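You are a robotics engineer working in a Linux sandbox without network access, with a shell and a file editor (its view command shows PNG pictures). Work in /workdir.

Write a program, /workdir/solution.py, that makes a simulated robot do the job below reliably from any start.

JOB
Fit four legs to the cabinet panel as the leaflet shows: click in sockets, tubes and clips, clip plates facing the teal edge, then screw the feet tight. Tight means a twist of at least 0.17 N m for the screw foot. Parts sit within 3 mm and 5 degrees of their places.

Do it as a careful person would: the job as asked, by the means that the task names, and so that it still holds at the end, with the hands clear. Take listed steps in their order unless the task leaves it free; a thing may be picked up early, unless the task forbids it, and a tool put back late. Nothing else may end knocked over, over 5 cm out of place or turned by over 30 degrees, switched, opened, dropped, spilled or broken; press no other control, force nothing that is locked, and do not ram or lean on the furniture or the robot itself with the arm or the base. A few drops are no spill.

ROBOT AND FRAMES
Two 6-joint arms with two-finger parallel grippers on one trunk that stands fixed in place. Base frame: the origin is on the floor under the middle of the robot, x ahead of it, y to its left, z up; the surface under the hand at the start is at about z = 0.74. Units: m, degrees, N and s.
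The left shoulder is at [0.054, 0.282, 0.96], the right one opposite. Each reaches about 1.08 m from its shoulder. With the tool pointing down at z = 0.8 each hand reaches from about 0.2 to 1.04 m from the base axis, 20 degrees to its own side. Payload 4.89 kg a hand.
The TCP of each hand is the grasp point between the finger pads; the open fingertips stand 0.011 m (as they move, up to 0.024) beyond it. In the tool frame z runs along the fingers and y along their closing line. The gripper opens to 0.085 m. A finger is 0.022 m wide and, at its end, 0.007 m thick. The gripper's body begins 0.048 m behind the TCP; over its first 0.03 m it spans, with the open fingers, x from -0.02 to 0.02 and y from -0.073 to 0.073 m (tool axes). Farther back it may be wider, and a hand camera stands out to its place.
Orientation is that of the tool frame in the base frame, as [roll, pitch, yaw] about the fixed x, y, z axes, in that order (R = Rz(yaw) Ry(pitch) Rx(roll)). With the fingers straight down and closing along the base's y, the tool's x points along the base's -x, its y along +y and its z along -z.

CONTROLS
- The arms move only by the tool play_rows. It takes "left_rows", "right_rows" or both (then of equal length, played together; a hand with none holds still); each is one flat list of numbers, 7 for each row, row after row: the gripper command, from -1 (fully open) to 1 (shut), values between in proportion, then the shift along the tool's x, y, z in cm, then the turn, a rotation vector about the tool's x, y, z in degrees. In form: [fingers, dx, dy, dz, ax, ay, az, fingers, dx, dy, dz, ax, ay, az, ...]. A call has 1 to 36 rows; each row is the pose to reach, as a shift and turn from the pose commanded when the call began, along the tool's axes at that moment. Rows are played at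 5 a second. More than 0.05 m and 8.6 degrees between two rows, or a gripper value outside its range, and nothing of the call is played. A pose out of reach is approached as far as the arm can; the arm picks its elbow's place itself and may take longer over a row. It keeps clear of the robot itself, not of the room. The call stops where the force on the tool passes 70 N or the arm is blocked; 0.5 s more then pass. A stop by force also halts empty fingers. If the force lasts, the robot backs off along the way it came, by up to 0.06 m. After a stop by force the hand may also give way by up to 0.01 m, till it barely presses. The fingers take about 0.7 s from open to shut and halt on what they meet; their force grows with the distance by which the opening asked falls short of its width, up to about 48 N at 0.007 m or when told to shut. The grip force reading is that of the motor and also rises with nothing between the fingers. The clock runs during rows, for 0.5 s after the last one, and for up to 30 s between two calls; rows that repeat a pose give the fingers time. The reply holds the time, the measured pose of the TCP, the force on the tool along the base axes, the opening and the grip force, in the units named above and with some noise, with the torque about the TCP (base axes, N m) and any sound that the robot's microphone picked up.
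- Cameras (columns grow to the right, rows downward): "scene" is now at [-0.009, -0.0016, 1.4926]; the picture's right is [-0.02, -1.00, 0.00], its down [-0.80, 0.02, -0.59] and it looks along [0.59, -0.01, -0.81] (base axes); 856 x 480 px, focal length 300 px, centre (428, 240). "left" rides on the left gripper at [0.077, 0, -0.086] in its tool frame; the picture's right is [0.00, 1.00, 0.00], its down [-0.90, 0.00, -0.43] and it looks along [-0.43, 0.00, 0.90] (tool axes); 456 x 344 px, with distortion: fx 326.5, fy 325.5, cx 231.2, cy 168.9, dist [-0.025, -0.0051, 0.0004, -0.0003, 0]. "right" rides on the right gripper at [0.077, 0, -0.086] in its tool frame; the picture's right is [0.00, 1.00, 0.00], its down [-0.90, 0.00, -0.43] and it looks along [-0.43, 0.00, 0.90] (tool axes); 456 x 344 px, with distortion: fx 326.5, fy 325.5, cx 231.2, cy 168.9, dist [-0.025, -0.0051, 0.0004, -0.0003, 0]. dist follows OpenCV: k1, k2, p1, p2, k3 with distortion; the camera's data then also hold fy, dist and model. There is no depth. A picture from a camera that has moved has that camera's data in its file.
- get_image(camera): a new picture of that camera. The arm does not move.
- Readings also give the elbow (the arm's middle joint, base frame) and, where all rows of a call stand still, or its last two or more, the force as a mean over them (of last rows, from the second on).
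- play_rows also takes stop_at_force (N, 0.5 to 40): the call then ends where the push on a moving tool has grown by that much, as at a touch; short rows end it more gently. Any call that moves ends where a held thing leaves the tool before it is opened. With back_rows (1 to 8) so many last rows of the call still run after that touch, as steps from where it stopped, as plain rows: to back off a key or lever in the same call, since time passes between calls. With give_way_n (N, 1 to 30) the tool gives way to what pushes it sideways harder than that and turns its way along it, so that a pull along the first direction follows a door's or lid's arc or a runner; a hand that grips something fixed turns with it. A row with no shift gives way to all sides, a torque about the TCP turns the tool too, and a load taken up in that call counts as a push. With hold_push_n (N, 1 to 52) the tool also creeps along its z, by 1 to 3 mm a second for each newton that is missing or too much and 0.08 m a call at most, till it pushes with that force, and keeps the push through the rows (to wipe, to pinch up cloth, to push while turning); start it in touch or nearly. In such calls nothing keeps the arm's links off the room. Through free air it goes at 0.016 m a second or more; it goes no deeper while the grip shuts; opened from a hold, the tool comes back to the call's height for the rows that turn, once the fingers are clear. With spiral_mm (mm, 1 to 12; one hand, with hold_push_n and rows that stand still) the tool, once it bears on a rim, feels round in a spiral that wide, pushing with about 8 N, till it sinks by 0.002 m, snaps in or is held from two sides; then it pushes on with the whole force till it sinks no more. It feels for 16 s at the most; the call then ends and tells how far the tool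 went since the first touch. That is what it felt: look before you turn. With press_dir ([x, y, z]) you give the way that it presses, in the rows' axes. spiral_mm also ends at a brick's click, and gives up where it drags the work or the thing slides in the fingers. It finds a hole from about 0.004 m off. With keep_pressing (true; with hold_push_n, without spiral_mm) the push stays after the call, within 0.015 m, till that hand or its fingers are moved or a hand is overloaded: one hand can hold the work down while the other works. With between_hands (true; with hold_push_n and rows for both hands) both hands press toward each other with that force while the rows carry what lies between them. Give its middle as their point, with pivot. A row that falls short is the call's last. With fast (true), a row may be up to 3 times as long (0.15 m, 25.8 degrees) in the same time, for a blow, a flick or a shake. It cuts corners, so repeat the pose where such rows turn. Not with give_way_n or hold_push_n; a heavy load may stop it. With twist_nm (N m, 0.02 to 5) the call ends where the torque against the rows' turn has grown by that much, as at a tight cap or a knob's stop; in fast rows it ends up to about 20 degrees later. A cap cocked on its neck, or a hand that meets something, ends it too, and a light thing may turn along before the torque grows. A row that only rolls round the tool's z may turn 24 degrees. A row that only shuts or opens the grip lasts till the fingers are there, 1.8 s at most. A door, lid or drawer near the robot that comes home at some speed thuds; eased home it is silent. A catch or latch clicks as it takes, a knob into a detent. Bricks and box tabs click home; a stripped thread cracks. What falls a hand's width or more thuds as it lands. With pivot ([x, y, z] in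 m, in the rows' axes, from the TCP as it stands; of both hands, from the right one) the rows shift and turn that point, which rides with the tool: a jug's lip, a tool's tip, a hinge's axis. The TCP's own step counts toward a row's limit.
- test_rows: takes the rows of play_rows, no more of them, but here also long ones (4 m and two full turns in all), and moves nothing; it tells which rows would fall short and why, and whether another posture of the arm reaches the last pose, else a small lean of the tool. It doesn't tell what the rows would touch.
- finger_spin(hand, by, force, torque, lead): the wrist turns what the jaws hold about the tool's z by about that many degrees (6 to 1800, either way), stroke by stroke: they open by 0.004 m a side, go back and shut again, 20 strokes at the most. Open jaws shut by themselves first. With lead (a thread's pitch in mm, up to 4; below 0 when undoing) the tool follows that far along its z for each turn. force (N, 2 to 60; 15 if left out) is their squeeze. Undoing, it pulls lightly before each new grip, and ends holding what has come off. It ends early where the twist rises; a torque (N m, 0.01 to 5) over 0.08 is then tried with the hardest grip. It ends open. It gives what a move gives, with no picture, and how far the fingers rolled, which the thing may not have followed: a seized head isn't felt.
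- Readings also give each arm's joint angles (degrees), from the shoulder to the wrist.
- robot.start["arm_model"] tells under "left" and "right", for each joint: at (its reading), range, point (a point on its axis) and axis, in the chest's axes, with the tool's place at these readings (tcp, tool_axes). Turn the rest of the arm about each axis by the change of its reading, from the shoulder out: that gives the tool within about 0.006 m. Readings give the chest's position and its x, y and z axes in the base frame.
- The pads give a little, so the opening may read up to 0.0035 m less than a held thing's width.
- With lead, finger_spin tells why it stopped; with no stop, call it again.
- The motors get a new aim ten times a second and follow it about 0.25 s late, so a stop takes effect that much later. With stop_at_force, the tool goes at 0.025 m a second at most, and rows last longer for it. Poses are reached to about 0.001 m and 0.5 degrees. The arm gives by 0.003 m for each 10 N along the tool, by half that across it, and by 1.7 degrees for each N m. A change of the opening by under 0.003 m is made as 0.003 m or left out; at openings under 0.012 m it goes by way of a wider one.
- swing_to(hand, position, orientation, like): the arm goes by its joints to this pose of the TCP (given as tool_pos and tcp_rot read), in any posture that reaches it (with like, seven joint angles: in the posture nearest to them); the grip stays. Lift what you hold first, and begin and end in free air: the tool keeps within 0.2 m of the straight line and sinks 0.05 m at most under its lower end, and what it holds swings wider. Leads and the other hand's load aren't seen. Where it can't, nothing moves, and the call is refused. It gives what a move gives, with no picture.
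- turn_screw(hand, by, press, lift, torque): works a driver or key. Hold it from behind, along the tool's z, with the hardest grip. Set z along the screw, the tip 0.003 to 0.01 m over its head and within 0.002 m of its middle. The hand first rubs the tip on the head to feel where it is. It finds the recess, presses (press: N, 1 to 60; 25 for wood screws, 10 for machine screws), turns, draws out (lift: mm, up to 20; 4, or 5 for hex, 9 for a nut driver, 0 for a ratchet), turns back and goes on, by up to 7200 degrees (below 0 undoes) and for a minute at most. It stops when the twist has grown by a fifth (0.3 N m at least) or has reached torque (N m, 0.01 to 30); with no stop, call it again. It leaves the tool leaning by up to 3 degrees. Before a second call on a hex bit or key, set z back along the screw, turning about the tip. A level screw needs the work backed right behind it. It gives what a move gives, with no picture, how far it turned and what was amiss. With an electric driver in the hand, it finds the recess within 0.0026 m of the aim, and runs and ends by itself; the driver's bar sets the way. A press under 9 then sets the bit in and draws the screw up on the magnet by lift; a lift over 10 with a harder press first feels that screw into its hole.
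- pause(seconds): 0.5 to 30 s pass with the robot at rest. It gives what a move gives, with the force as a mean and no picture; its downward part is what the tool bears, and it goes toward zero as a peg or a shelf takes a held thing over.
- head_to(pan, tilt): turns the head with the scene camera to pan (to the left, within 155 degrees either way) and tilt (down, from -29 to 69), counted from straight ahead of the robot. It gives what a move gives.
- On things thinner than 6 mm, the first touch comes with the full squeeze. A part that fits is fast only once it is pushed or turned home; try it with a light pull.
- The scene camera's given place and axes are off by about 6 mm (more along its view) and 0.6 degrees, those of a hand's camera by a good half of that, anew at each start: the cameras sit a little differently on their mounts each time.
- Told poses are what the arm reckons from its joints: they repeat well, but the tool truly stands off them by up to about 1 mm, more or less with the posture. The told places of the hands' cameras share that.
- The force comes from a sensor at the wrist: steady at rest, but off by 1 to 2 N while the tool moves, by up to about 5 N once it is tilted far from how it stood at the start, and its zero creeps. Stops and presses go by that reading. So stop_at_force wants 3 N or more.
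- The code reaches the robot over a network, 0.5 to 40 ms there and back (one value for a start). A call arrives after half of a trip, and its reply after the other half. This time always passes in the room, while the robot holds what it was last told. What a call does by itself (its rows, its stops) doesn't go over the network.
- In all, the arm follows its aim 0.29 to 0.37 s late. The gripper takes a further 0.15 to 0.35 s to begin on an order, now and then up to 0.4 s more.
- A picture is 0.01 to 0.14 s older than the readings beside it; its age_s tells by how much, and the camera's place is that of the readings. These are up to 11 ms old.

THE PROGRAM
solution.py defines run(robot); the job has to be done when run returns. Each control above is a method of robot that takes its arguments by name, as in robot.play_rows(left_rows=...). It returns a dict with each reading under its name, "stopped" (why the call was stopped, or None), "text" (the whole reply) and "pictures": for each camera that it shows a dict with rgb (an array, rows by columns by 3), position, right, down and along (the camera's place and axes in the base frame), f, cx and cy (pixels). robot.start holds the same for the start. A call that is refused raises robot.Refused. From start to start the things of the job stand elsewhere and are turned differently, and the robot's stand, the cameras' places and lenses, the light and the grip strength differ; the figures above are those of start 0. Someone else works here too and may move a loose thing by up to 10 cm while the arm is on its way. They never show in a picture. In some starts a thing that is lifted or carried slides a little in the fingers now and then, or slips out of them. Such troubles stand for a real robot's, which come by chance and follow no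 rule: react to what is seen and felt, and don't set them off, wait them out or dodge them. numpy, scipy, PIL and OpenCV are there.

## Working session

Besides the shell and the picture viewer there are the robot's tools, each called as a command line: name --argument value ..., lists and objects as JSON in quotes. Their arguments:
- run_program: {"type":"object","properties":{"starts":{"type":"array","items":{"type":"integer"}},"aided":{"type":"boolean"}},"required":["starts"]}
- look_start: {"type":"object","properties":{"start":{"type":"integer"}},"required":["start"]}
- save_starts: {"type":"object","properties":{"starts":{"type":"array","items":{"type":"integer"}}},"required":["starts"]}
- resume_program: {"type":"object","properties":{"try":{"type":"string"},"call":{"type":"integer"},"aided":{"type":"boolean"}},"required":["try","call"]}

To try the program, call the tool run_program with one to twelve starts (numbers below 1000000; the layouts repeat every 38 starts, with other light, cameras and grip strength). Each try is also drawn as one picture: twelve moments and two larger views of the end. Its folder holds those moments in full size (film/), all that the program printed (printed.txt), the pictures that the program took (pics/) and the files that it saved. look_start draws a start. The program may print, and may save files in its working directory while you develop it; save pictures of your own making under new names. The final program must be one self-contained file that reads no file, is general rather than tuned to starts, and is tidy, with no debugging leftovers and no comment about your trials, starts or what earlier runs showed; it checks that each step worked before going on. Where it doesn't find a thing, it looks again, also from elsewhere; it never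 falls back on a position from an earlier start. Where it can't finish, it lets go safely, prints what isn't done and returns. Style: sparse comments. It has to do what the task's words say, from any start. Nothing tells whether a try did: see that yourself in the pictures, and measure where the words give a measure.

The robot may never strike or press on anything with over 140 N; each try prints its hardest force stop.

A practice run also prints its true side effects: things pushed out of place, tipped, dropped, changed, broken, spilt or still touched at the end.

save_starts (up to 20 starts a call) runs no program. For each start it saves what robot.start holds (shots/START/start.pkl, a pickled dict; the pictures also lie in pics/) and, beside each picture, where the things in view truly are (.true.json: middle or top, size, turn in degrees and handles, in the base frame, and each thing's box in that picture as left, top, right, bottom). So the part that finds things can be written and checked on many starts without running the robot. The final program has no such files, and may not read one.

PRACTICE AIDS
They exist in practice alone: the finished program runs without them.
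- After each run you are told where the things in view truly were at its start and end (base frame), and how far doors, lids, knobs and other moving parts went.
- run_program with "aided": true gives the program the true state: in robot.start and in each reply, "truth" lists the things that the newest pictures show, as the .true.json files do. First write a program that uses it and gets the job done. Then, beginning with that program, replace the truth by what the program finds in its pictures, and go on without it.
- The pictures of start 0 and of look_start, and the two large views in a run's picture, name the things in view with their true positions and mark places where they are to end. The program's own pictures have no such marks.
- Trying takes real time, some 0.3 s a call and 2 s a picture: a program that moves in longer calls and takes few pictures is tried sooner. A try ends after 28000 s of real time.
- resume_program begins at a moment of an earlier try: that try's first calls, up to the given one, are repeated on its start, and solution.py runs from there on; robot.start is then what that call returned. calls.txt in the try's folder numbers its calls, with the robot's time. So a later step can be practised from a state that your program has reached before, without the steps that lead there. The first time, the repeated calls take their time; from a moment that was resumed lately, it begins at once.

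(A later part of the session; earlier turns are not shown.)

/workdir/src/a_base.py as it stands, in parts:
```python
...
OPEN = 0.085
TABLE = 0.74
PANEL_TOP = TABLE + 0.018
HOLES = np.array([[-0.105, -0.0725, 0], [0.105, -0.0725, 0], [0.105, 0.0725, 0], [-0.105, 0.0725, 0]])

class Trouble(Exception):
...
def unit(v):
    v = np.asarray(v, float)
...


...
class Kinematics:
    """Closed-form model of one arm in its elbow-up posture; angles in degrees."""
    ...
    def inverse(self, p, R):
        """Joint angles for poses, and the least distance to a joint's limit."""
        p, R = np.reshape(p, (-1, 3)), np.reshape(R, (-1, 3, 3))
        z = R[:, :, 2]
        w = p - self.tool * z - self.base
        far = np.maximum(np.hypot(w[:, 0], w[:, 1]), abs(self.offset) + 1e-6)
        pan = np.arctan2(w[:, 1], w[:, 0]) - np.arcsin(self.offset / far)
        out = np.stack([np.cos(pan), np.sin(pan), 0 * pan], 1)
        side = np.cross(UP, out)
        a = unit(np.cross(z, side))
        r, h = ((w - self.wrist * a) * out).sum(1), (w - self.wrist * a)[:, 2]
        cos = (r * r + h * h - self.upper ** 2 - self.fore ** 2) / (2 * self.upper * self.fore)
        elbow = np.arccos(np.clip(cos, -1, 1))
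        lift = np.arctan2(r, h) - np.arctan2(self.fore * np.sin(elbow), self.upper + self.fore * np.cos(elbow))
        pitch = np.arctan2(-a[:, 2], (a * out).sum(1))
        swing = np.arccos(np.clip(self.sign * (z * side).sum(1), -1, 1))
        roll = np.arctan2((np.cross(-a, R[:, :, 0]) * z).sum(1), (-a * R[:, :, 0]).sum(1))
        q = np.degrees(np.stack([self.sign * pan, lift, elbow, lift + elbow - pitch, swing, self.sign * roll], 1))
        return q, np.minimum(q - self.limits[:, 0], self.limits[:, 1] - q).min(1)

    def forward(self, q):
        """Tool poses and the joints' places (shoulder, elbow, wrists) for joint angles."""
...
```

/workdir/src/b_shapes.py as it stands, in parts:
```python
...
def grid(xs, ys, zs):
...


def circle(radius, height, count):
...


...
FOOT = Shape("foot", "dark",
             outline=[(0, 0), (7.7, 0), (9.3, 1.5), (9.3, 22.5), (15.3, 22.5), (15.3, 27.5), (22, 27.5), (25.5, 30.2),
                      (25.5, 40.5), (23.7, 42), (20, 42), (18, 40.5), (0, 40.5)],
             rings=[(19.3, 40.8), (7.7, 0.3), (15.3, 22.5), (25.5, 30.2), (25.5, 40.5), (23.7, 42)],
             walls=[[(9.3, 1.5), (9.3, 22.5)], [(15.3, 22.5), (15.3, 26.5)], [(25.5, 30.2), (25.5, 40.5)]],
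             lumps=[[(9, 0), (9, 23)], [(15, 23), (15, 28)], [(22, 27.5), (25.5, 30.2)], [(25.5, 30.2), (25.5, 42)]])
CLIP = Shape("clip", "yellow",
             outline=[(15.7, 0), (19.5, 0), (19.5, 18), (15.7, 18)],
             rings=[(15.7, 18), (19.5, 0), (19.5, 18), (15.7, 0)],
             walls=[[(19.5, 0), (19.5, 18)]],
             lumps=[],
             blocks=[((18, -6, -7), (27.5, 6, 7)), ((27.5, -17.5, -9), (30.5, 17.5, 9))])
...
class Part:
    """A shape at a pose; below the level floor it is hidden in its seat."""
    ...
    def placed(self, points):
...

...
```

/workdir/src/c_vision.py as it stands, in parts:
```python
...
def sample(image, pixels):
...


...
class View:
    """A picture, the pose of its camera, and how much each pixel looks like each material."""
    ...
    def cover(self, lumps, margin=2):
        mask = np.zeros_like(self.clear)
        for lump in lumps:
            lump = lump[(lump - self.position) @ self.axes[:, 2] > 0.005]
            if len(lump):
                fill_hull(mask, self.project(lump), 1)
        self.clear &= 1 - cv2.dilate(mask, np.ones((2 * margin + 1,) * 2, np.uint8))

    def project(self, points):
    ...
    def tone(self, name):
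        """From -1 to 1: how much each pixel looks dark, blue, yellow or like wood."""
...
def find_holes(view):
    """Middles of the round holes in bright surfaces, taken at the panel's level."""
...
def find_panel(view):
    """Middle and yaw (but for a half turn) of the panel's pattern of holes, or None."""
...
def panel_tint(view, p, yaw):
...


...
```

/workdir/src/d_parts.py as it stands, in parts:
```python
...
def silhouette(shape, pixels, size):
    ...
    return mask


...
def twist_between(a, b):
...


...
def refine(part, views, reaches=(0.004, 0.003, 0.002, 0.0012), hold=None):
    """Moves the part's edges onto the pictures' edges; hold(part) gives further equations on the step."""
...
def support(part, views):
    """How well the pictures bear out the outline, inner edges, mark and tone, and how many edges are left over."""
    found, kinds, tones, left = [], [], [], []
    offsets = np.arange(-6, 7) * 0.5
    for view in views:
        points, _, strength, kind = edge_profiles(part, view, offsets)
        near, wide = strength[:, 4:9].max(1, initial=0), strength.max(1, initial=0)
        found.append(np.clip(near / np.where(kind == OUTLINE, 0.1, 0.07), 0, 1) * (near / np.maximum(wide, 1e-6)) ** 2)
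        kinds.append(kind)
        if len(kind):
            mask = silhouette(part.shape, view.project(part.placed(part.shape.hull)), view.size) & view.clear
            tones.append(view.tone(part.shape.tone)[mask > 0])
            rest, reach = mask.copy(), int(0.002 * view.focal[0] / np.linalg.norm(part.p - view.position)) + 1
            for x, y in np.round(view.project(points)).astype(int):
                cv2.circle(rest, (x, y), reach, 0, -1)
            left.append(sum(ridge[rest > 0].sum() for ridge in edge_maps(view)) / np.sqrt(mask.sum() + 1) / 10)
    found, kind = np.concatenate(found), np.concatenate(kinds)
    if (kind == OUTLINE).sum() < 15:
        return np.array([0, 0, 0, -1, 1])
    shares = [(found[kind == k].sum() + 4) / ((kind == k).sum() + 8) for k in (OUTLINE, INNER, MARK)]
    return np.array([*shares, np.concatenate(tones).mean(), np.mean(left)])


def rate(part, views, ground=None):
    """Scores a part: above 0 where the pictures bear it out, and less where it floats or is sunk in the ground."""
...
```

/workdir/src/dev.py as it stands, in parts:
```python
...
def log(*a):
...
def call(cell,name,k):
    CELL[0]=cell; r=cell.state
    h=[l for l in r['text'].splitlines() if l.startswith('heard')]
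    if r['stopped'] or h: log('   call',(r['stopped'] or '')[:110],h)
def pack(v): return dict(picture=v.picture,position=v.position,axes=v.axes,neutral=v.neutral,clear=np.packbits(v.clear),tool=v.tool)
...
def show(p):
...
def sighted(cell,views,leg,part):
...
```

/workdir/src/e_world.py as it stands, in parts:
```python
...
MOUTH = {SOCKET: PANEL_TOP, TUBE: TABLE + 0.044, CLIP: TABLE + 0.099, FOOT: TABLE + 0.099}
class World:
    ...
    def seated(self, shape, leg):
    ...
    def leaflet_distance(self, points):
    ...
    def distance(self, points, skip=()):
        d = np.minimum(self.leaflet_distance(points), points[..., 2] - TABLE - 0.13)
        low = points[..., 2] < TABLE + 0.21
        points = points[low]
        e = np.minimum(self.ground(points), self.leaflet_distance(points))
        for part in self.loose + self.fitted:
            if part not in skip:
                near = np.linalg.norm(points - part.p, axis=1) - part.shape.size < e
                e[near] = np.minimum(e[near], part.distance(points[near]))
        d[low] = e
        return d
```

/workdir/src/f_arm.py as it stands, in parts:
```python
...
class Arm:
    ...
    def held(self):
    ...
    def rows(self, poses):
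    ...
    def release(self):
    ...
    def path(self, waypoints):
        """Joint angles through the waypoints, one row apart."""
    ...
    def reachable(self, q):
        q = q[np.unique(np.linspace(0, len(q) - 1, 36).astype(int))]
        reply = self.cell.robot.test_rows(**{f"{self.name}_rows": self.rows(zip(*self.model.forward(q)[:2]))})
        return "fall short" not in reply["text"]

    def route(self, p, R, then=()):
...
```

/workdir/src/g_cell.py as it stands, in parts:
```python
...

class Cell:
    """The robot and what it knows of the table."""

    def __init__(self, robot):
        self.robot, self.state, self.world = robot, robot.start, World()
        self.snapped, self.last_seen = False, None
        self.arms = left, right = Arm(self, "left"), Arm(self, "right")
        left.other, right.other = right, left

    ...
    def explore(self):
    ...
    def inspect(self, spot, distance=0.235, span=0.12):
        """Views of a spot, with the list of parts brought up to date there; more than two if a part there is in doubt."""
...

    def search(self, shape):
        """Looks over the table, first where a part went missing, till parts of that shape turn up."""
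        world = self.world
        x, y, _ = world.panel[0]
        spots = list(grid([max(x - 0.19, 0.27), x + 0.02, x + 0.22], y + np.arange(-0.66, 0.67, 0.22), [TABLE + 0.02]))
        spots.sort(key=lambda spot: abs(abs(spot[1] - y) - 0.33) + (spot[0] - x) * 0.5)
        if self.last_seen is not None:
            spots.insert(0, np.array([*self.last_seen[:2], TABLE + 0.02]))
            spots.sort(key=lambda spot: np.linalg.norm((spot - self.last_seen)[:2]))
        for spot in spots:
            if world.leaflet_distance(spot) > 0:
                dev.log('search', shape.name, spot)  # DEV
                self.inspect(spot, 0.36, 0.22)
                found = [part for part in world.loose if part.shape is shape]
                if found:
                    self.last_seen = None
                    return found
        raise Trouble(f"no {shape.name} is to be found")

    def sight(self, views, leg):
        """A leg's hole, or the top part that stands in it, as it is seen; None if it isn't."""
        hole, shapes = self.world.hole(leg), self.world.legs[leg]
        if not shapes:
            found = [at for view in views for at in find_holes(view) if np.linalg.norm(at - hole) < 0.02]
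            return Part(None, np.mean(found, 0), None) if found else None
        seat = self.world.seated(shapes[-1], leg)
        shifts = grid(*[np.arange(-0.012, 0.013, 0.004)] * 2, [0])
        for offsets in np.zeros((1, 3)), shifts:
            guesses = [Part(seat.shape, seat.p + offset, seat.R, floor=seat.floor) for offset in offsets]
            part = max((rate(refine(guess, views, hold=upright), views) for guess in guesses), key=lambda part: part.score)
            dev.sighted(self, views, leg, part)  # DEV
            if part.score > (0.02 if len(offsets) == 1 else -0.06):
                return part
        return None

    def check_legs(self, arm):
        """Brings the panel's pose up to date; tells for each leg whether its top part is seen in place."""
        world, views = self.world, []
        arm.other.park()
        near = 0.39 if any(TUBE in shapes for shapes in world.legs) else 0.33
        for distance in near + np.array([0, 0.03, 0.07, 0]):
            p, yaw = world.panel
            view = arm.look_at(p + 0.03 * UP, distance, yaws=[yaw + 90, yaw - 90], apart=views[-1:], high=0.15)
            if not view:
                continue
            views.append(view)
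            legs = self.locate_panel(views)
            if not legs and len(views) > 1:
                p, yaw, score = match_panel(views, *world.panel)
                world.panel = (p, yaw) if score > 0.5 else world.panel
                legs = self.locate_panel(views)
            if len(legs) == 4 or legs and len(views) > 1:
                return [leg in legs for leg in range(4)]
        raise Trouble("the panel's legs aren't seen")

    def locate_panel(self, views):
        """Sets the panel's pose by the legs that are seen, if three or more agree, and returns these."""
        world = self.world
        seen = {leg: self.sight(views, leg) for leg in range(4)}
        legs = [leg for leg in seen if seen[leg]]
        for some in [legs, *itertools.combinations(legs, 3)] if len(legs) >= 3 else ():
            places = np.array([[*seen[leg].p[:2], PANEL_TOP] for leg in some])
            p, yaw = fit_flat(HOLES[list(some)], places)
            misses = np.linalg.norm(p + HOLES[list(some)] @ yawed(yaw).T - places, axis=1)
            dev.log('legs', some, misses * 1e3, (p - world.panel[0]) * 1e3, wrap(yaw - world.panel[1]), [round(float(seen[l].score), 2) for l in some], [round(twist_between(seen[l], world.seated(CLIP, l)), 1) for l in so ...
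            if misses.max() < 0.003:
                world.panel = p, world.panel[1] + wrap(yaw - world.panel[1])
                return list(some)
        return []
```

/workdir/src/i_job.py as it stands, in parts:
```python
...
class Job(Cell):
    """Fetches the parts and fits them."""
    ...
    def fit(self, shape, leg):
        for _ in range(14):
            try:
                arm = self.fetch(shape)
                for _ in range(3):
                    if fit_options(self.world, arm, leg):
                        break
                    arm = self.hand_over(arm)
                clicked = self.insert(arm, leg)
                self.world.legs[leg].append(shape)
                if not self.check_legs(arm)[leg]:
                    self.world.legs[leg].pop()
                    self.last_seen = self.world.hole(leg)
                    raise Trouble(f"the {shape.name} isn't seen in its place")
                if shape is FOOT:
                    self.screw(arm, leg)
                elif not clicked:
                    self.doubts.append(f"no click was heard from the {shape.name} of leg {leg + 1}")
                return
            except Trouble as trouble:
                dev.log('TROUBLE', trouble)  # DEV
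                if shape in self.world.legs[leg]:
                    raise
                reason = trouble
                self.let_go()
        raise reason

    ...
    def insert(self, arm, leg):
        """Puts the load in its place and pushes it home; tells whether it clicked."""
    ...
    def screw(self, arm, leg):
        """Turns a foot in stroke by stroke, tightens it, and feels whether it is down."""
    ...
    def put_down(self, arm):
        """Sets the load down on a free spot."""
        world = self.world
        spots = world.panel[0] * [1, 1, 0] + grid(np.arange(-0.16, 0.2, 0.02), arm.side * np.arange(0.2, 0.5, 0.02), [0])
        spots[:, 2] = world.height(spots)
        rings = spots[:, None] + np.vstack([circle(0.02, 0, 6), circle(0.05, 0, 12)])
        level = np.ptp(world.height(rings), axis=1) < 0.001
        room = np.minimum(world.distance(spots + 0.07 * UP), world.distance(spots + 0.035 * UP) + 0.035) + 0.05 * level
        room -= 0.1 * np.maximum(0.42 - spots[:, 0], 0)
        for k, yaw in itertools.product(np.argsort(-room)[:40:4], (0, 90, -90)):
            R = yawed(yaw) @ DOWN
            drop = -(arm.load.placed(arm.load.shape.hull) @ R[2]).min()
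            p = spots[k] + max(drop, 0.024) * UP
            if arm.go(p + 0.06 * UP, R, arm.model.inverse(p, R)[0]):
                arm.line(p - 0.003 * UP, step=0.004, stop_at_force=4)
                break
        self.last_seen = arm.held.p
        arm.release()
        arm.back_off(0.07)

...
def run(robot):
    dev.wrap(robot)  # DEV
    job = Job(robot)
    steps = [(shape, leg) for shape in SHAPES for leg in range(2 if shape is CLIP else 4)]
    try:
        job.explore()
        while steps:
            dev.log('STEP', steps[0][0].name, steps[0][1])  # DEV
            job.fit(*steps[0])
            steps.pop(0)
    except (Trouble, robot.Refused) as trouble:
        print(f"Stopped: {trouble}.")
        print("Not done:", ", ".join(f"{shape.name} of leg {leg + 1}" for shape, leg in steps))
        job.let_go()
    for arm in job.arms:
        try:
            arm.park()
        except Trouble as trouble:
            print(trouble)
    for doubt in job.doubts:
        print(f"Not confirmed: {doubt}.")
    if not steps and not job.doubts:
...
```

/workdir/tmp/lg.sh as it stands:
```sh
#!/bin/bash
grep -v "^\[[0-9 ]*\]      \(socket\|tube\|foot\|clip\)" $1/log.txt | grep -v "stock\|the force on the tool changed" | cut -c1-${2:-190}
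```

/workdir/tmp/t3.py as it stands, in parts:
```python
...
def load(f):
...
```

View /workdir/tmp/m.png

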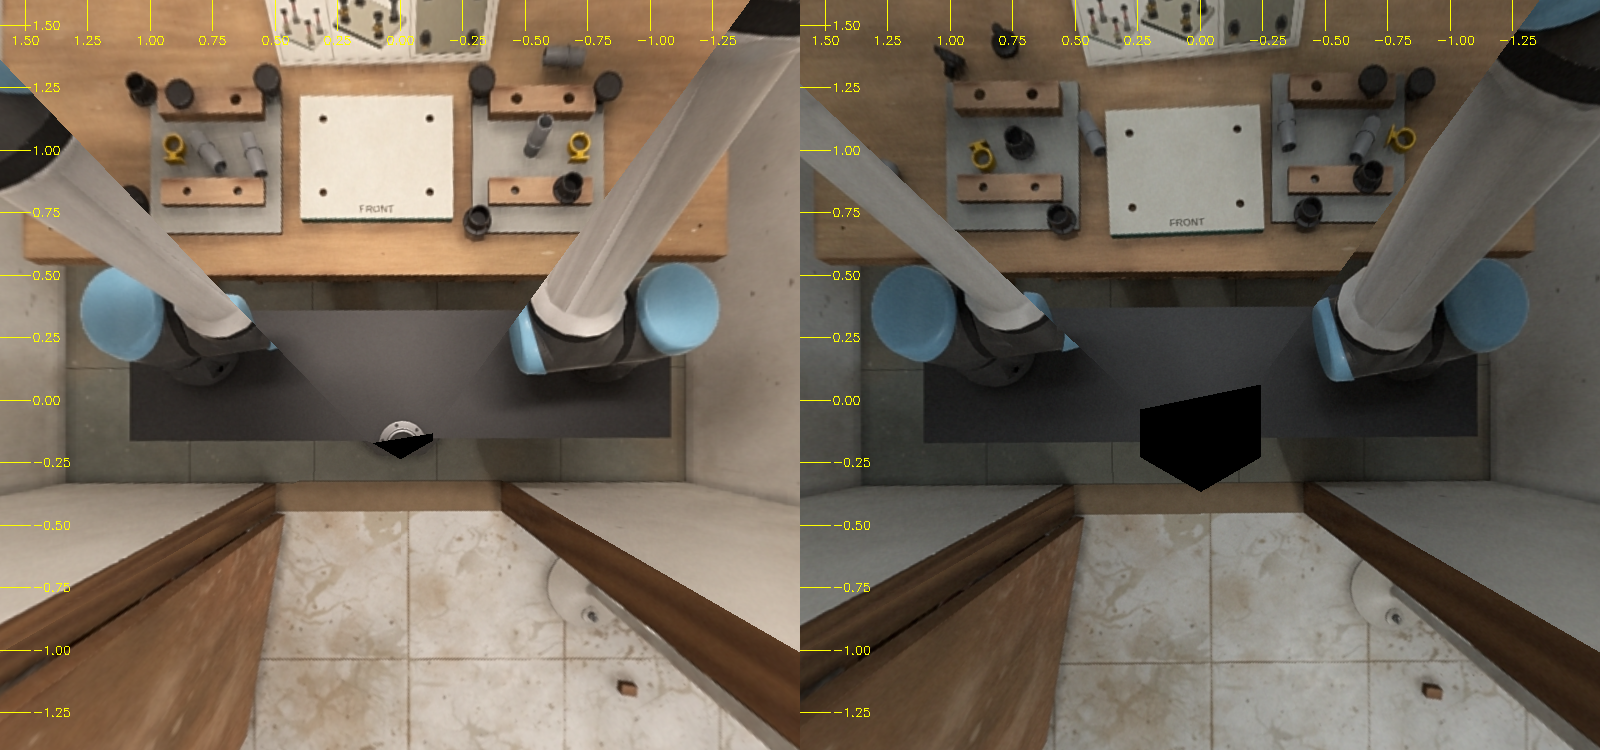

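```bash
cd /workdir; python - <<'E'
import sys,json; sys.path.insert(0,'tmp')
from t3 import *
out=[]
for s in range(0,38,2):
    S=pickle.load(open(f'shots/{s}/start.pkl','rb')); v=View(S['pictures']['scene']); pn=find_panel(v)
    if not pn: continue
    v.neutral=panel_tint(v,*pn); w=v.tone('wood')
    xs=np.arange(0.1,1.3,0.005); 
    pr=np.array([sample(w,v.project(grid(xs,[y],[TABLE]))) for y in (-0.62,-0.55,0.55,0.62,-0.1,0,0.1)])>0.3
    far=xs[np.flatnonzero(pr[:4].any(0))[-1]]; near=xs[np.flatnonzero(pr[4:].all(0))[0]] if pr[4:].all(0).any() else 0
    ys=np.arange(-1.1,1.1,0.005); q=np.array([sample(w,v.project(grid([x],ys,[TABLE]))) for x in (0.6,0.7,0.8,0.9)]).max(0)>0.3
    out.append('%d: x %.2f..%.2f y %.2f..%.2f'%(s,near,far,ys[q][0],ys[q][-1]))
print('; '.join(out))
S=pickle.load(open('shots/6/start.pkl','rb')); K=Kinematics(S['arm_model']['left'],np.array(S['chest position'])); print(K.limits.T,K.base,K.upper,K.fore,K.offset,K.sign)
for x,y,z in ((0.25,0.28,0.78),(0.3,0.28,0.78),(0.25,0.28,1.03),(0.2,0.28,1.03),(0.3,0.28,1.03),(0.3,0.5,1.03),(0.2,0.45,1.03),(0.36,0.74,1.12)):
    q,m=K.inverse([x,y,z],DOWN); kn=K.forward(q)[2][0,0]; print((x,y,z),q[0].round(),kn.round(2))
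E
```

```text
0: x 0.26..1.18 y -0.73..0.75; 2: x 0.24..1.06 y -0.76..0.75; 4: x 0.26..1.09 y -0.71..0.80; 6: x 0.23..1.05 y -1.05..0.80; 8: x 0.26..1.10 y -0.80..0.72; 10: x 0.24..1.07 y -0.67..0.86; 12: x 0.24..1.07 y -0.72..0.82; 14: x 0.20..1.01 y -0.70..0.81; 16: x 0.24..1.05 y -0.75..0.76; 18: x 0.27..1.13 y -0.87..0.68; 20: x 0.25..1.08 y -0.67..0.86; 22: x 0.20..1.00 y -0.80..0.72; 24: x 0.24..1.04 y -0.70..0.81; 26: x 0.26..1.08 y -0.85..0.66; 28: x 0.23..1.03 y -0.85..0.64; 30: x 0.24..1.06 y -0.75..0.76; 32: x 0.24..1.07 y -0.78..0.74; 34: x 0.26..1.07 y -0.74..0.75; 36: x 0.26..1.11 y -0.72..0.80
[[-170.  -95.    2.  -66.   12. -175.]
 [ 170.  112.  164.  273.  168.  175.]] [0.06 0.42 0.96] 0.4250055262412192 0.3919836417057985 -0.13394112 -1.0
(0.25, 0.28, 0.78) [  2.  -9. 165. 156.  90.   2.] [-0.01  0.42  1.38]
(0.3, 0.28, 0.78) [  1.  -1. 158. 158.  90.   1.] [0.06 0.42 1.38]
(0.25, 0.28, 1.03) [  2. -44. 133.  89.  90.   2.] [-0.24  0.43  1.26]
(0.2, 0.28, 1.03) [  3. -53. 135.  81.  90.   3.] [-0.28  0.44  1.21]
(0.3, 0.28, 1.03) [  1. -36. 130.  95.  90.   1.] [-0.19  0.43  1.31]
(0.3, 0.5, 1.03) [-50. -41. 132.  91.  90. -50.] [-0.12  0.21  1.28]
(0.2, 0.45, 1.03) [-81. -71. 135.  64.  90. -81.] [-0.    0.02  1.1 ]
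(0.36, 0.74, 1.12) [-65. -10. 102.  92.  90. -65.] [0.03 0.35 1.38]
```

```bash
cd /workdir; cat > tmp/ed.py <<'E'
def sub(f,a,b,n=1):
    f='/workdir/src/'+f; s=open(f).read(); assert s.count(a)>=1,(f,a); open(f,'w').write(s.replace(a,b) if n==0 else s.replace(a,b,n))
def between(f,a,b,new):
    f='/workdir/src/'+f; s=open(f).read(); i=s.index(a); j=s.index(b,i+1) if b else len(s); open(f,'w').write(s[:i]+new+s[j:])
E
python - <<'E'
import sys; sys.path.insert(0,'tmp')
from ed import *
sub('a_base.py','TABLE = 0.74\n','TABLE = 0.74\nBEHIND, AHEAD, ASIDE = -0.16, 1.0, 1.0\n')
sub('a_base.py','''        return q, np.minimum(q - self.limits[:, 0], self.limits[:, 1] - q).min(1)
''','''        rear = self.base[0] + self.upper * np.sin(lift) * out[:, 0] + np.minimum(1.4 * self.offset * side[:, 0], 0)
        return q, np.c_[q - self.limits[:, 0], self.limits[:, 1] - q, 200 * (rear - BEHIND)].min(1)
''')
sub('a_base.py','''"""Joint angles for poses, and the least distance to a joint's limit."""''','''"""Joint angles for poses, and the least margin to a joint's limit or to the elbow going too far back."""''')
sub('e_world.py','''        d[low] = e
        return d''','''        d[low] = e
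        return np.minimum(d, walls)''')
sub('e_world.py','''        low = points[..., 2] < TABLE + 0.21
''','''        walls = np.minimum(AHEAD - points[..., 0], ASIDE - np.abs(points[..., 1]))
        low = points[..., 2] < TABLE + 0.21
''')
sub('f_arm.py','''        reply = self.cell.robot.test_rows(**{f"{self.name}_rows": self.rows(zip(*self.model.forward(q)[:2]))})
        return "fall short" not in reply["text"]
''','''        rows = np.reshape(self.rows(zip(*self.model.forward(q)[:2])), (-1, 7))
        for before, row in zip(rows[:, 4:], rows[1:, 4:]):
            row[:] = min(row, row - 360 * unit(row), key=lambda way: np.linalg.norm(way - before))
        return "fall short" not in self.cell.robot.test_rows(**{f"{self.name}_rows": rows.ravel().tolist()})["text"]
''')
sub('c_vision.py','self.clear &= 1 - cv2.dilate(mask, np.ones((2 * margin + 1,) * 2, np.uint8))','self.clear = self.clear & (1 - cv2.dilate(mask, np.ones((2 * margin + 1,) * 2, np.uint8)))')
sub('d_parts.py','''            mask = silhouette(part.shape, view.project(part.placed(part.shape.hull)), view.size) & view.clear
''','''            hull = np.maximum(part.placed(part.shape.hull), [-np.inf, -np.inf, part.floor])
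            mask = silhouette(part.shape, view.project(hull), view.size) & view.clear
''')
between('g_cell.py','    def search(self','    def check_legs','''    def search(self, shape):
        """Looks over the table, first where a part went missing, till parts of that shape turn up."""
        world = self.world
        x, y, _ = world.panel[0]
        for shift, distance in ((0, 0.36), (0.11, 0.3)):
            spots = list(grid([max(x - 0.19, 0.29), x + 0.02, x + 0.22], y + np.arange(shift - 0.66, 0.67, 0.22), [TABLE + 0.02]))
            spots.sort(key=lambda spot: abs(abs(spot[1] - y) - 0.33) + (spot[0] - x) * 0.5)
            if self.last_seen is not None:
                spots.insert(0, np.array([*self.last_seen[:2], TABLE + 0.02]))
                spots.sort(key=lambda spot: np.linalg.norm((spot - self.last_seen)[:2]))
            for spot in spots:
                if world.leaflet_distance(spot) > 0:
                    dev.log('search', shape.name, spot)  # DEV
                    self.inspect(spot, distance, 0.22)
                    found = [part for part in world.loose if part.shape is shape]
                    if found:
                        self.last_seen = None
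                        return found
        raise Missing(f"no {shape.name} is to be found")

    def sight(self, views, leg, shape=None):
        """A part in its place on a leg as it is seen, or None; by default the leg's top part or its hole."""
        hole, shapes = self.world.hole(leg), [shape] if shape else [top for top in self.world.legs[leg] if top is not CLIP]
        if not shapes:
            found = [at for view in views for at in find_holes(view) if np.linalg.norm(at - hole) < 0.02]
            return Part(None, np.mean(found, 0), None) if found else None
        seat = self.world.seated(shapes[-1], leg)
        if shape is CLIP:
            views = [copy.copy(view) for view in views]
            for view in views:
                view.cover([seat.p + np.vstack([circle(0.0145, z, 16) for z in (CLIP.half, MOUTH[CLIP] - seat.p[2])])], 0)
        shifts = grid(*[np.arange(-0.012, 0.013, 0.004)] * 2, [0])
        for offsets in np.zeros((1, 3)), shifts:
            guesses = [Part(seat.shape, seat.p + offset, seat.R, floor=seat.floor) for offset in offsets]
            part = max((rate(refine(guess, views, hold=upright), views) for guess in guesses), key=lambda part: part.score)
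            dev.sighted(self, views, leg, part)  # DEV
            if part.score > (0.02 if len(offsets) == 1 else -0.06):
                return part
        return None

''')
between('g_cell.py','    def check_legs','        world, views = self.world, []','''    def overview(self, arm, least=1):
        """Brings the panel's pose up to date from at least so many views of it, and returns these."""
''')
sub('g_cell.py','''            if len(legs) == 4 or legs and len(views) > 1:
                return [leg in legs for leg in range(4)]
''','''            if legs and len(views) >= (least if len(legs) == 4 else 2):
                return views
''')
sub('g_cell.py',", [round(twist_between(seen[l], world.seated(CLIP, l)), 1) for l in some if seen[l].shape is CLIP])",")")
sub('g_cell.py','class Cell:','class Missing(Trouble):\n    pass\n\n\nclass Cell:')
sub('i_job.py','self.check_legs(arm)\n','self.overview(arm)\n',0)
between('i_job.py','                clicked = self.insert','            except Trouble as trouble:','''                clicked = self.insert(arm, leg)
                self.world.legs[leg].append(shape)
                seen = self.sight(self.overview(arm, 2 if shape is CLIP else 1), leg, shape)
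                dev.log('   seen', seen and (dev.show(seen), round(twist_between(seen, self.world.seated(shape, leg)), 1)))  # DEV
                if not seen and not clicked:
                    self.world.legs[leg].pop()
                    self.last_seen = self.world.hole(leg)
                    raise Trouble(f"the {shape.name} isn't seen in its place")
                if shape is FOOT:
                    self.screw(arm, leg)
                elif not clicked:
                    self.doubts.append(f"no click was heard from the {shape.name} of leg {leg + 1}")
                return
''')
sub('i_job.py','if shape in self.world.legs[leg]:','if shape in self.world.legs[leg] or isinstance(trouble, Missing):')
sub('i_job.py','''        self.last_seen = arm.held.p
        arm.release()''','''        world.loose.append(arm.held)
        arm.release()''')
sub('dev.py',"    if r['stopped'] or h: log(","    if 'blocked' in (r['stopped'] or ''): log('   joints',r['left_joint angles'],r['left_elbow'],r['right_joint angles'],r['right_elbow'])\n    if r['stopped'] or h: log(")
E
grep -n "check_legs" src/*.py; python -c "
import sys; sys.path.insert(0,'src'); import i_job"; grep -n "STEP clip 0" runs/019_start6/log.txt runs/019_start0/log.txt
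```

```text
runs/019_start6/log.txt:159:[332 503] STEP clip 0
runs/019_start0/log.txt:163:[325 491] STEP clip 0
```

```bash
cd /workdir; cat >> src/dev.py <<'E'

RESUME=[None]
def checkpoint(job,steps):
    import b_shapes as B
    class P(pickle.Pickler):
        def persistent_id(self,o):
            if o is job.robot: return 'robot'
            if isinstance(o,B.Shape): return o.name
    P(open('step_%04d.pkl'%N[0],'wb')).dump((job,steps,N[0]))
def restore(robot):
    import b_shapes as B
    class U(pickle.Unpickler):
        def persistent_load(self,k): return robot if k=='robot' else {s.name:s for s in B.SHAPES}[k]
    job,steps,N[0]=U(open(RESUME[0],'rb')).load(); CELL[0]=job
    return job,steps
E
python - <<'E'
import sys; sys.path.insert(0,'tmp')
from ed import *
sub('i_job.py','''    job = Job(robot)
    steps = [(shape, leg) for shape in SHAPES for leg in range(2 if shape is CLIP else 4)]
    try:
        job.explore()
''','''    if dev.RESUME[0]: return work(*dev.restore(robot))  # DEV
    job = Job(robot)
    steps = [(shape, leg) for shape in SHAPES for leg in range(2 if shape is CLIP else 4)]
    return work(job, steps)  # DEV
def work(job, steps):  # DEV
    robot = job.robot  # DEV
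    try:
        if dev.RESUME[0]: job.explore = lambda: None  # DEV
        job.explore()
        if dev.RESUME[0]: del job.explore  # DEV
''')
sub('i_job.py',"dev.log('STEP', steps[0][0].name, steps[0][1])","dev.log('STEP', steps[0][0].name, steps[0][1]); dev.checkpoint(job, steps)")
E
cat solution.py; cat > tmp/stub.sh <<'E'
#!/bin/bash
cp /workdir/tmp/stub.py /workdir/solution.py
[ -n "$1" ] && echo "import dev; dev.RESUME[0]='/workdir/$1'" >> /workdir/solution.py; true
E
chmod +x tmp/stub.sh; rm -f runs/019*/stock_0[6-9]*.pkl runs/019*/stock_1*.pkl
```

```text
import sys
sys.path.insert(0,'/workdir/src')
from i_job import *
```

run_program --starts '[0,6]' --aided true

```text
start 0: the program ran to its end; ended at 1739 s after 1177 calls; force stops 0; side effects: none; picture: runs/021_start0/film.png
truly, at the start (base frame, m): cabinet bottom panel middle [0.549, -0.005, 0.749], turned -89.0 degrees; leg socket middle [0.391, 0.206, 0.771], turned -111.0 degrees; leg tube middle [0.58, 0.2, 0.77], turned 38.0 degrees; screw foot middle [0.625, 0.287, 0.775], turned -81.0 degrees; plinth clip middle [0.512, 0.399, 0.761], turned 99.0 degrees; leg socket middle [0.36, -0.361, 0.759], turned -160.0 degrees; leg tube middle [0.493, -0.235, 0.77], turned 38.0 degrees; screw foot middle [0.538, -0.46, 0.758], turned 93.0 degrees; plinth clip middle [0.53, -0.357, 0.761], turned 54.0 degrees; leg socket middle [0.441, 0.359, 0.773], turned -81.0 degrees; leg tube middle [0.513, 0.323, 0.77], turned 92.0 degrees; screw foot middle [0.609, 0.386, 0.775], turned -81.0 degrees; leg socket middle [0.446, -0.36, 0.773], turned -88.0 degrees; leg tube middle [0.528, -0.292, 0.79], turned -88.0 degrees; screw foot middle [0.739, -0.36, 0.761], turned 10.0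 degrees; parts board middle [0.518, 0.321, 0.758], turned -81.0 degrees
truly, at the end (base frame, m): cabinet bottom panel middle [0.548, -0.005, 0.749], turned -91.0 degrees; leg socket middle [0.476, -0.108, 0.765], turned -169.0 degrees; leg tube middle [0.476, -0.108, 0.801], turned 21.0 degrees; screw foot middle [0.476, -0.108, 0.847], turned -92.0 degrees; plinth clip middle [0.475, 0.102, 0.806], turned -91.0 degrees; leg socket middle [0.626, 0.098, 0.765], turned -79.0 degrees; leg tube middle [0.626, 0.098, 0.801], turned -74.0 degrees; screw foot middle [0.732, 0.373, 0.758], turned -58.0 degrees; plinth clip middle [0.471, -0.108, 0.806], turned -92.0 degrees; leg socket middle [0.481, 0.102, 0.765], turned -92.0 degrees; leg tube middle [0.621, -0.112, 0.801], turned -44.0 degrees; screw foot middle [0.481, 0.102, 0.838], turned -135.0 degrees; leg socket middle [0.621, -0.112, 0.765], turned -66.0 degrees; leg tube middle [0.481, 0.102, 0.801], turned -84.0 degrees; screw foot middle [0.732, 0.479, 0.758], turned 124.0 degrees
Stopped: the foot can't be brought to its place.
Not done: foot of leg 2, foot of leg 3, foot of leg 4
Not confirmed: no click was heard from the tube of leg 1.

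start 6: the program ran to its end; ended at 690 s after 444 calls; force stops 0; side effects: lg foot2 on the floor; lg foot0 is still touched; lg socket1 does not stay where it was left; lg tube1 does not stay where it was left; lg tube0 does not stay where it was left; lg socket3 does not stay where it was left; picture: runs/021_start6/film.png
truly, at the start (base frame, m): cabinet bottom panel middle [0.475, 0.05, 0.749], turned -90.0 degrees; leg socket middle [0.608, 0.512, 0.759], turned -117.0 degrees; leg tube middle [0.47, 0.286, 0.77], turned 170.0 degrees; screw foot middle [0.605, 0.255, 0.773], turned -87.0 degrees; plinth clip middle [0.489, 0.445, 0.761], turned -90.0 degrees; leg socket middle [0.345, -0.146, 0.771], turned 174.0 degrees; leg tube middle [0.672, -0.318, 0.758], turned -3.0 degrees; screw foot middle [0.601, -0.151, 0.773], turned -19.0 degrees; plinth clip middle [0.489, -0.345, 0.761], turned -90.0 degrees; leg socket middle [0.384, 0.523, 0.766], turned -117.0 degrees; leg tube middle [0.478, 0.376, 0.77], turned 41.0 degrees; screw foot middle [0.575, 0.42, 0.775], turned -90.0 degrees; leg socket middle [0.405, -0.32, 0.773], turned -90.0 degrees; leg tube middle [0.49, -0.255, 0.79], turned -90.0 degrees; screw foot middle [0.588, -0.389, 0.773], turned 37.0 degrees; parts board middle [0.475, 0.37, 0.758], turned -90.0 degrees
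truly, at the end (base frame, m): cabinet bottom panel middle [0.353, 0.743, 0.938], turned 82.0 degrees; leg socket middle [0.397, 0.684, 1.042], turned 48.0 degrees; leg tube middle [0.405, 0.868, 0.934], turned -144.0 degrees; screw foot middle [0.364, 0.733, 1.095], turned 36.0 degrees; plinth clip middle [0.408, 0.873, 0.94], turned 83.0 degrees; leg socket middle [0.29, 0.819, 0.853], turned 15.0 degrees; leg tube middle [0.275, 0.841, 0.878], turned -117.0 degrees; screw foot middle [0.601, -0.151, 0.773], turned -19.0 degrees; plinth clip middle [0.385, 0.711, 1.072], turned 81.0 degrees; leg socket middle [0.266, 0.657, 0.985], turned 168.0 degrees; leg tube middle [0.251, 0.679, 1.009], turned -19.0 degrees; leg socket middle [0.421, 0.846, 0.91], turned 89.0 degrees; leg tube middle [0.382, 0.707, 1.066], turned 82.0 degrees; screw foot middle [0.588, -0.389, 0.773], turned 37.0 degrees; parts board middle [0.449, 0.526, 0.758], turned -59.0 degrees
Stopped: row 1 steps farther than a row can; nothing moved.
Not done: foot of leg 1, foot of leg 2, foot of leg 3, foot of leg 4
```

```bash
cd /workdir; tmp/lg.sh runs/021_start6 200 | awk '/STEP clip 0/{c=1} c||/TROUBLE|SLID|SPIRAL|BLOCK|test_rows/' | grep -v "fresh\|  gap\|snap"| head -70; tail -22 runs/021_start6/calls.txt | tr '\n' ';'
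```

```text
[327 494] STEP clip 0
[335 508] pick right clip [ 495. -345.  761.] tilt 0 score 0.11 | clip err [0.2 0.2 0.1] tilt 0 cost 1.938 lean 0.0 w 0.053 tilt 0.001
[344 520]    held right 1 clip [445. 154. 878.] tilt 1 score 0.80 | clip err [ 0.7 -0.5  0.8] tilt 0  shift [-0.5  0.  -0.5] turn [-0.2 -0.5  0.1] true shift [0.2 0.6 0.4]
[344 520] aim right 0 (array([1.103, 0.284]), np.float64(0.09456831082062012))
[347 527]    touch [  0.227   0.245 -39.326] [-0.1  0.1  1. ]
[348 530]    push 20 [0.379 0.706 2.374] [-3.2 -3.8 19.6] False
[353 543]    press 30 [0.47  0.403 0.119] [-2.3 -2.1 30.4] False
[354 546]    press 42 [ 0.37   0.503 -0.781] [-6.7 -4.7 41.8] True
[360 553]       sight 0 tube [406. 155. 801.] tilt 0 score -0.02 | tube err [-1.3  0.4 -0. ] tilt 0
[360 553]       sight 0 tube [406. 155. 801.] tilt 0 score -0.02 | tube err [-1.2  0.4 -0. ] tilt 0
[360 553]       sight 1 tube [407. -55. 801.] tilt 0 score 0.04 | tube err [ 0.1 -0.2  0. ] tilt 0
[360 553] legs [0, 1, 2, 3] [0.743 0.225 0.537 1.09 ] [-0.293  0.493  0.   ] -0.108 [-0.02, 0.04, 0.14, 0.13]
[363 556]       sight 0 tube [406. 154. 801.] tilt 0 score -0.02 | tube err [-0.8 -1.1  0. ] tilt 0
[363 556]       sight 0 tube [405. 154. 801.] tilt 0 score -0.01 | tube err [-2.  -1.2  0. ] tilt 0
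[363 556] legs [0, 1, 2, 3] [0.29  0.472 0.095 0.204] [-0.66  -0.468  0.   ] 0.054 [-0.01, 0.13, 0.17, 0.16]
[363 556]       sight 0 clip [406. 155. 806.] tilt 0 score -0.07 | clip err [-1.  -0.2  0. ] tilt 0
[363 556]       sight 0 clip [406. 155. 806.] tilt 0 score -0.07 | clip err [-1. -0.  0.] tilt 0
[363 556]    seen None
[363 556] STEP clip 1
[373 575] pick left clip [495. 445. 761.] tilt 0 score 0.16 | clip err [ 0.1  0.3 -0.5] tilt 0 cost 1.976 lean 0.0 w 0.053 tilt 0.002
[384 595]    held left 1 clip [366. -56. 878.] tilt 0 score 0.69 | clip err [-0.7 -0.2 -0.1] tilt 0  shift [-0.8  0.  -0.5] turn [-0.1  0.  -0.3] true shift [-0.1 -0.2 -0.6]
[384 595] aim left 1 (array([-0.213,  0.22 ]), np.float64(0.10945911488711135))
[387 600]    touch [ 0.521  0.446 -1.321] [ 0.6  1.3 -0.1]
[388 602]    nudge [  0.321   0.546 -24.921] [0.4 0.6 0. ]
[389 605]    push 20 [ 0.18  -0.005  1.574] [-1.8  2.2 19.7] False
[394 613]    press 30 [ 0.193 -0.421 -0.981] [-4.9  4.  29.9] True
[400 620]       sight 0 tube [406. 155. 801.] tilt 0 score -0.02 | tube err [-1. -0. -0.] tilt 0
[400 620]       sight 0 tube [404. 155. 801.] tilt 0 score -0.01 | tube err [-3.3 -0.4 -0. ] tilt 0
[400 620]       sight 1 tube [407. -56. 801.] tilt 0 score -0.08 | tube err [-0.4 -1.  -0. ] tilt 0
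[400 620]       sight 1 tube [405. -58. 801.] tilt 0 score -0.04 | tube err [-2.2 -3.1 -0. ] tilt 0
[400 620] legs [0, 1, 2, 3] [1.794 2.32  1.303 1.758] [ 0.075 -0.627  0.   ] -0.023 [-0.01, -0.04, 0.05, 0.07]
[403 623]       sight 0 tube [406. 155. 801.] tilt 0 score 0.04 | tube err [-1.  -0.1 -0. ] tilt 0
[403 623]       sight 1 tube [407. -56. 801.] tilt 0 score -0.06 | tube err [-0.2 -0.6  0. ] tilt 0
[403 623]       sight 1 tube [406. -54. 801.] tilt 0 score -0.03 | tube err [-1.3  0.9 -0. ] tilt 0
[403 623] legs [0, 1, 2, 3] [0.864 1.134 1.166 0.569] [0.876 1.091 0.   ] -0.436 [0.04, -0.03, 0.11, 0.12]
[403 623]       sight 1 clip [408. -56. 806.] tilt 0 score -0.05 | tube err [-5.  -0.8  5. ] tilt 0
[403 623]       sight 1 clip [408. -55. 806.] tilt 0 score -0.03 | tube err [-4.9  0.   5. ] tilt 0
[403 623]    seen ('clip [408. -55. 806.] tilt 0 score -0.03 | tube err [-4.9  0.   5. ] tilt 0', 1.9)
[403 623] STEP foot 0
[411 637] pick left foot [605. 255. 773.] tilt 0 score 0.13 | foot err [ 0.1 -0.4 -0.1] tilt 0 cost 0.116 lean 0.0 w 0.065 tilt 0.0
[420 648]    held left 1 foot [378. 127. 891.] tilt 0 score 0.65 | foot err [-0.6 -1.   0.5] tilt 1  shift [-0.3  0.1 -0.4] turn [ 0. -0.  0.] true shift [ 0.8 -0.2  0.1]
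[420 648]       sight 0 tube [407. 154. 801.] tilt 0 score 0.05 | tube err [-0.  -0.8 -0. ] tilt 0
[420 648] aim left 0 (array([ 0.187, -0.947]), np.float64(0.04535622890771429))
[423 653]    touch [  0.243  -0.764 -12.281] [0.4 0.6 1.8]
[424 656]    push 6 [ 0.421 -0.901  9.721] [-1.7  2.   6. ] False
[429 662]       sight 0 foot [408. 154. 838.] tilt 0 score -0.03 | foot err [ 0.1 -0.2 -9. ] tilt 0
[429 662]       sight 1 tube [407. -56. 801.] tilt 0 score -0.04 | tube err [-1. -0. -0.] tilt 0
[429 662]       sight 1 tube [407. -56. 801.] tilt 0 score -0.03 | tube err [-1. -0.  0.] tilt 0
[429 662]       sight 2 tube [553. -56. 801.] tilt 0 score 0.05 | tube err [ 0.3  0.2 -0. ] tilt 0
[429 662] legs [0, 1, 2, 3] [4.508 1.26  1.865 1.649] [0.083 0.202 0.   ] 0.11 [0.09, -0.03, 0.05, 0.12]
[429 662] legs (0, 1, 2) [3.788 1.345 2.569] [-0.525  0.739  0.   ] 0.467 [0.09, -0.03, 0.05]
[429 662] legs (0, 1, 3) [3.916 1.967 2.014] [-0.484  0.53   0.   ] -0.014 [0.09, -0.03, 0.12]
[429 662] legs (0, 2, 3) [4.09  2.408 1.74 ] [-0.067  0.696  0.   ] -0.069 [0.09, 0.05, 0.12]
[429 662] legs (1, 2, 3) [0.749 0.627 0.132] [ 1.039 -0.961  0.   ] 0.055 [-0.03, 0.05, 0.12]
[432 665]       sight 0 foot [408. 154. 838.] tilt 0 score -0.09 | foot err [-0.1  0.1 -9. ] tilt 0
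[432 665]       sight 0 foot [401. 150. 838.] tilt 0 score -0.01 | foot err [-7.2 -4.1 -9. ] tilt 0
[432 665]       sight 1 tube [407. -56. 801.] tilt 0 score 0.02 | tube err [-1. -0. -0.] tilt 0
[432 665] legs [0, 1, 2, 3] [4.068 2.174 0.741 3.492] [-1.686 -1.061  0.   ] 0.916 [-0.01, 0.02, 0.13, 0.08]
[432 665] legs (0, 1, 2) [1.635 2.604 1.594] [-3.26  -0.771  0.   ] 1.578 [-0.01, 0.02, 0.13]
[432 665]       sight 0 foot [401. 150. 838.] tilt 0 score -0.02 | foot err [-7.2 -4.1 -9. ] tilt 0
[432 665]       sight 0 foot [401. 150. 838.] tilt 0 score -0.01 | foot err [-7.2 -4.1 -9. ] tilt 0
[432 665]    seen ('foot [401. 150. 838.] tilt 0 score -0.01 | foot err [-7.2 -4.1 -9. ] tilt 0', 0.0)
[443 690]    call  ['heard: thud, thud']
422 651.1 s play_rows;423 653.3 s play_rows;424 656.3 s play_rows;425 657.9 s play_rows;426 659.5 s play_rows;427 659.6 s test_rows;428 661.8 s play_rows;429 661.8 s get_image;430 662.8 s test_rows;431 664.8 s play_rows;432 664.8 s get_image;433 667.0 s test_rows;434 668.8 s play_rows;435 671.0 s play_rows;436 673.2 s play_rows;437 676.0 s play_rows;438 678.0 s play_rows;439 680.2 s play_rows;440 682.4 s play_rows;441 685.2 s play_rows;442 685.2 s test_rows;443 689.5 s play_rows;
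```

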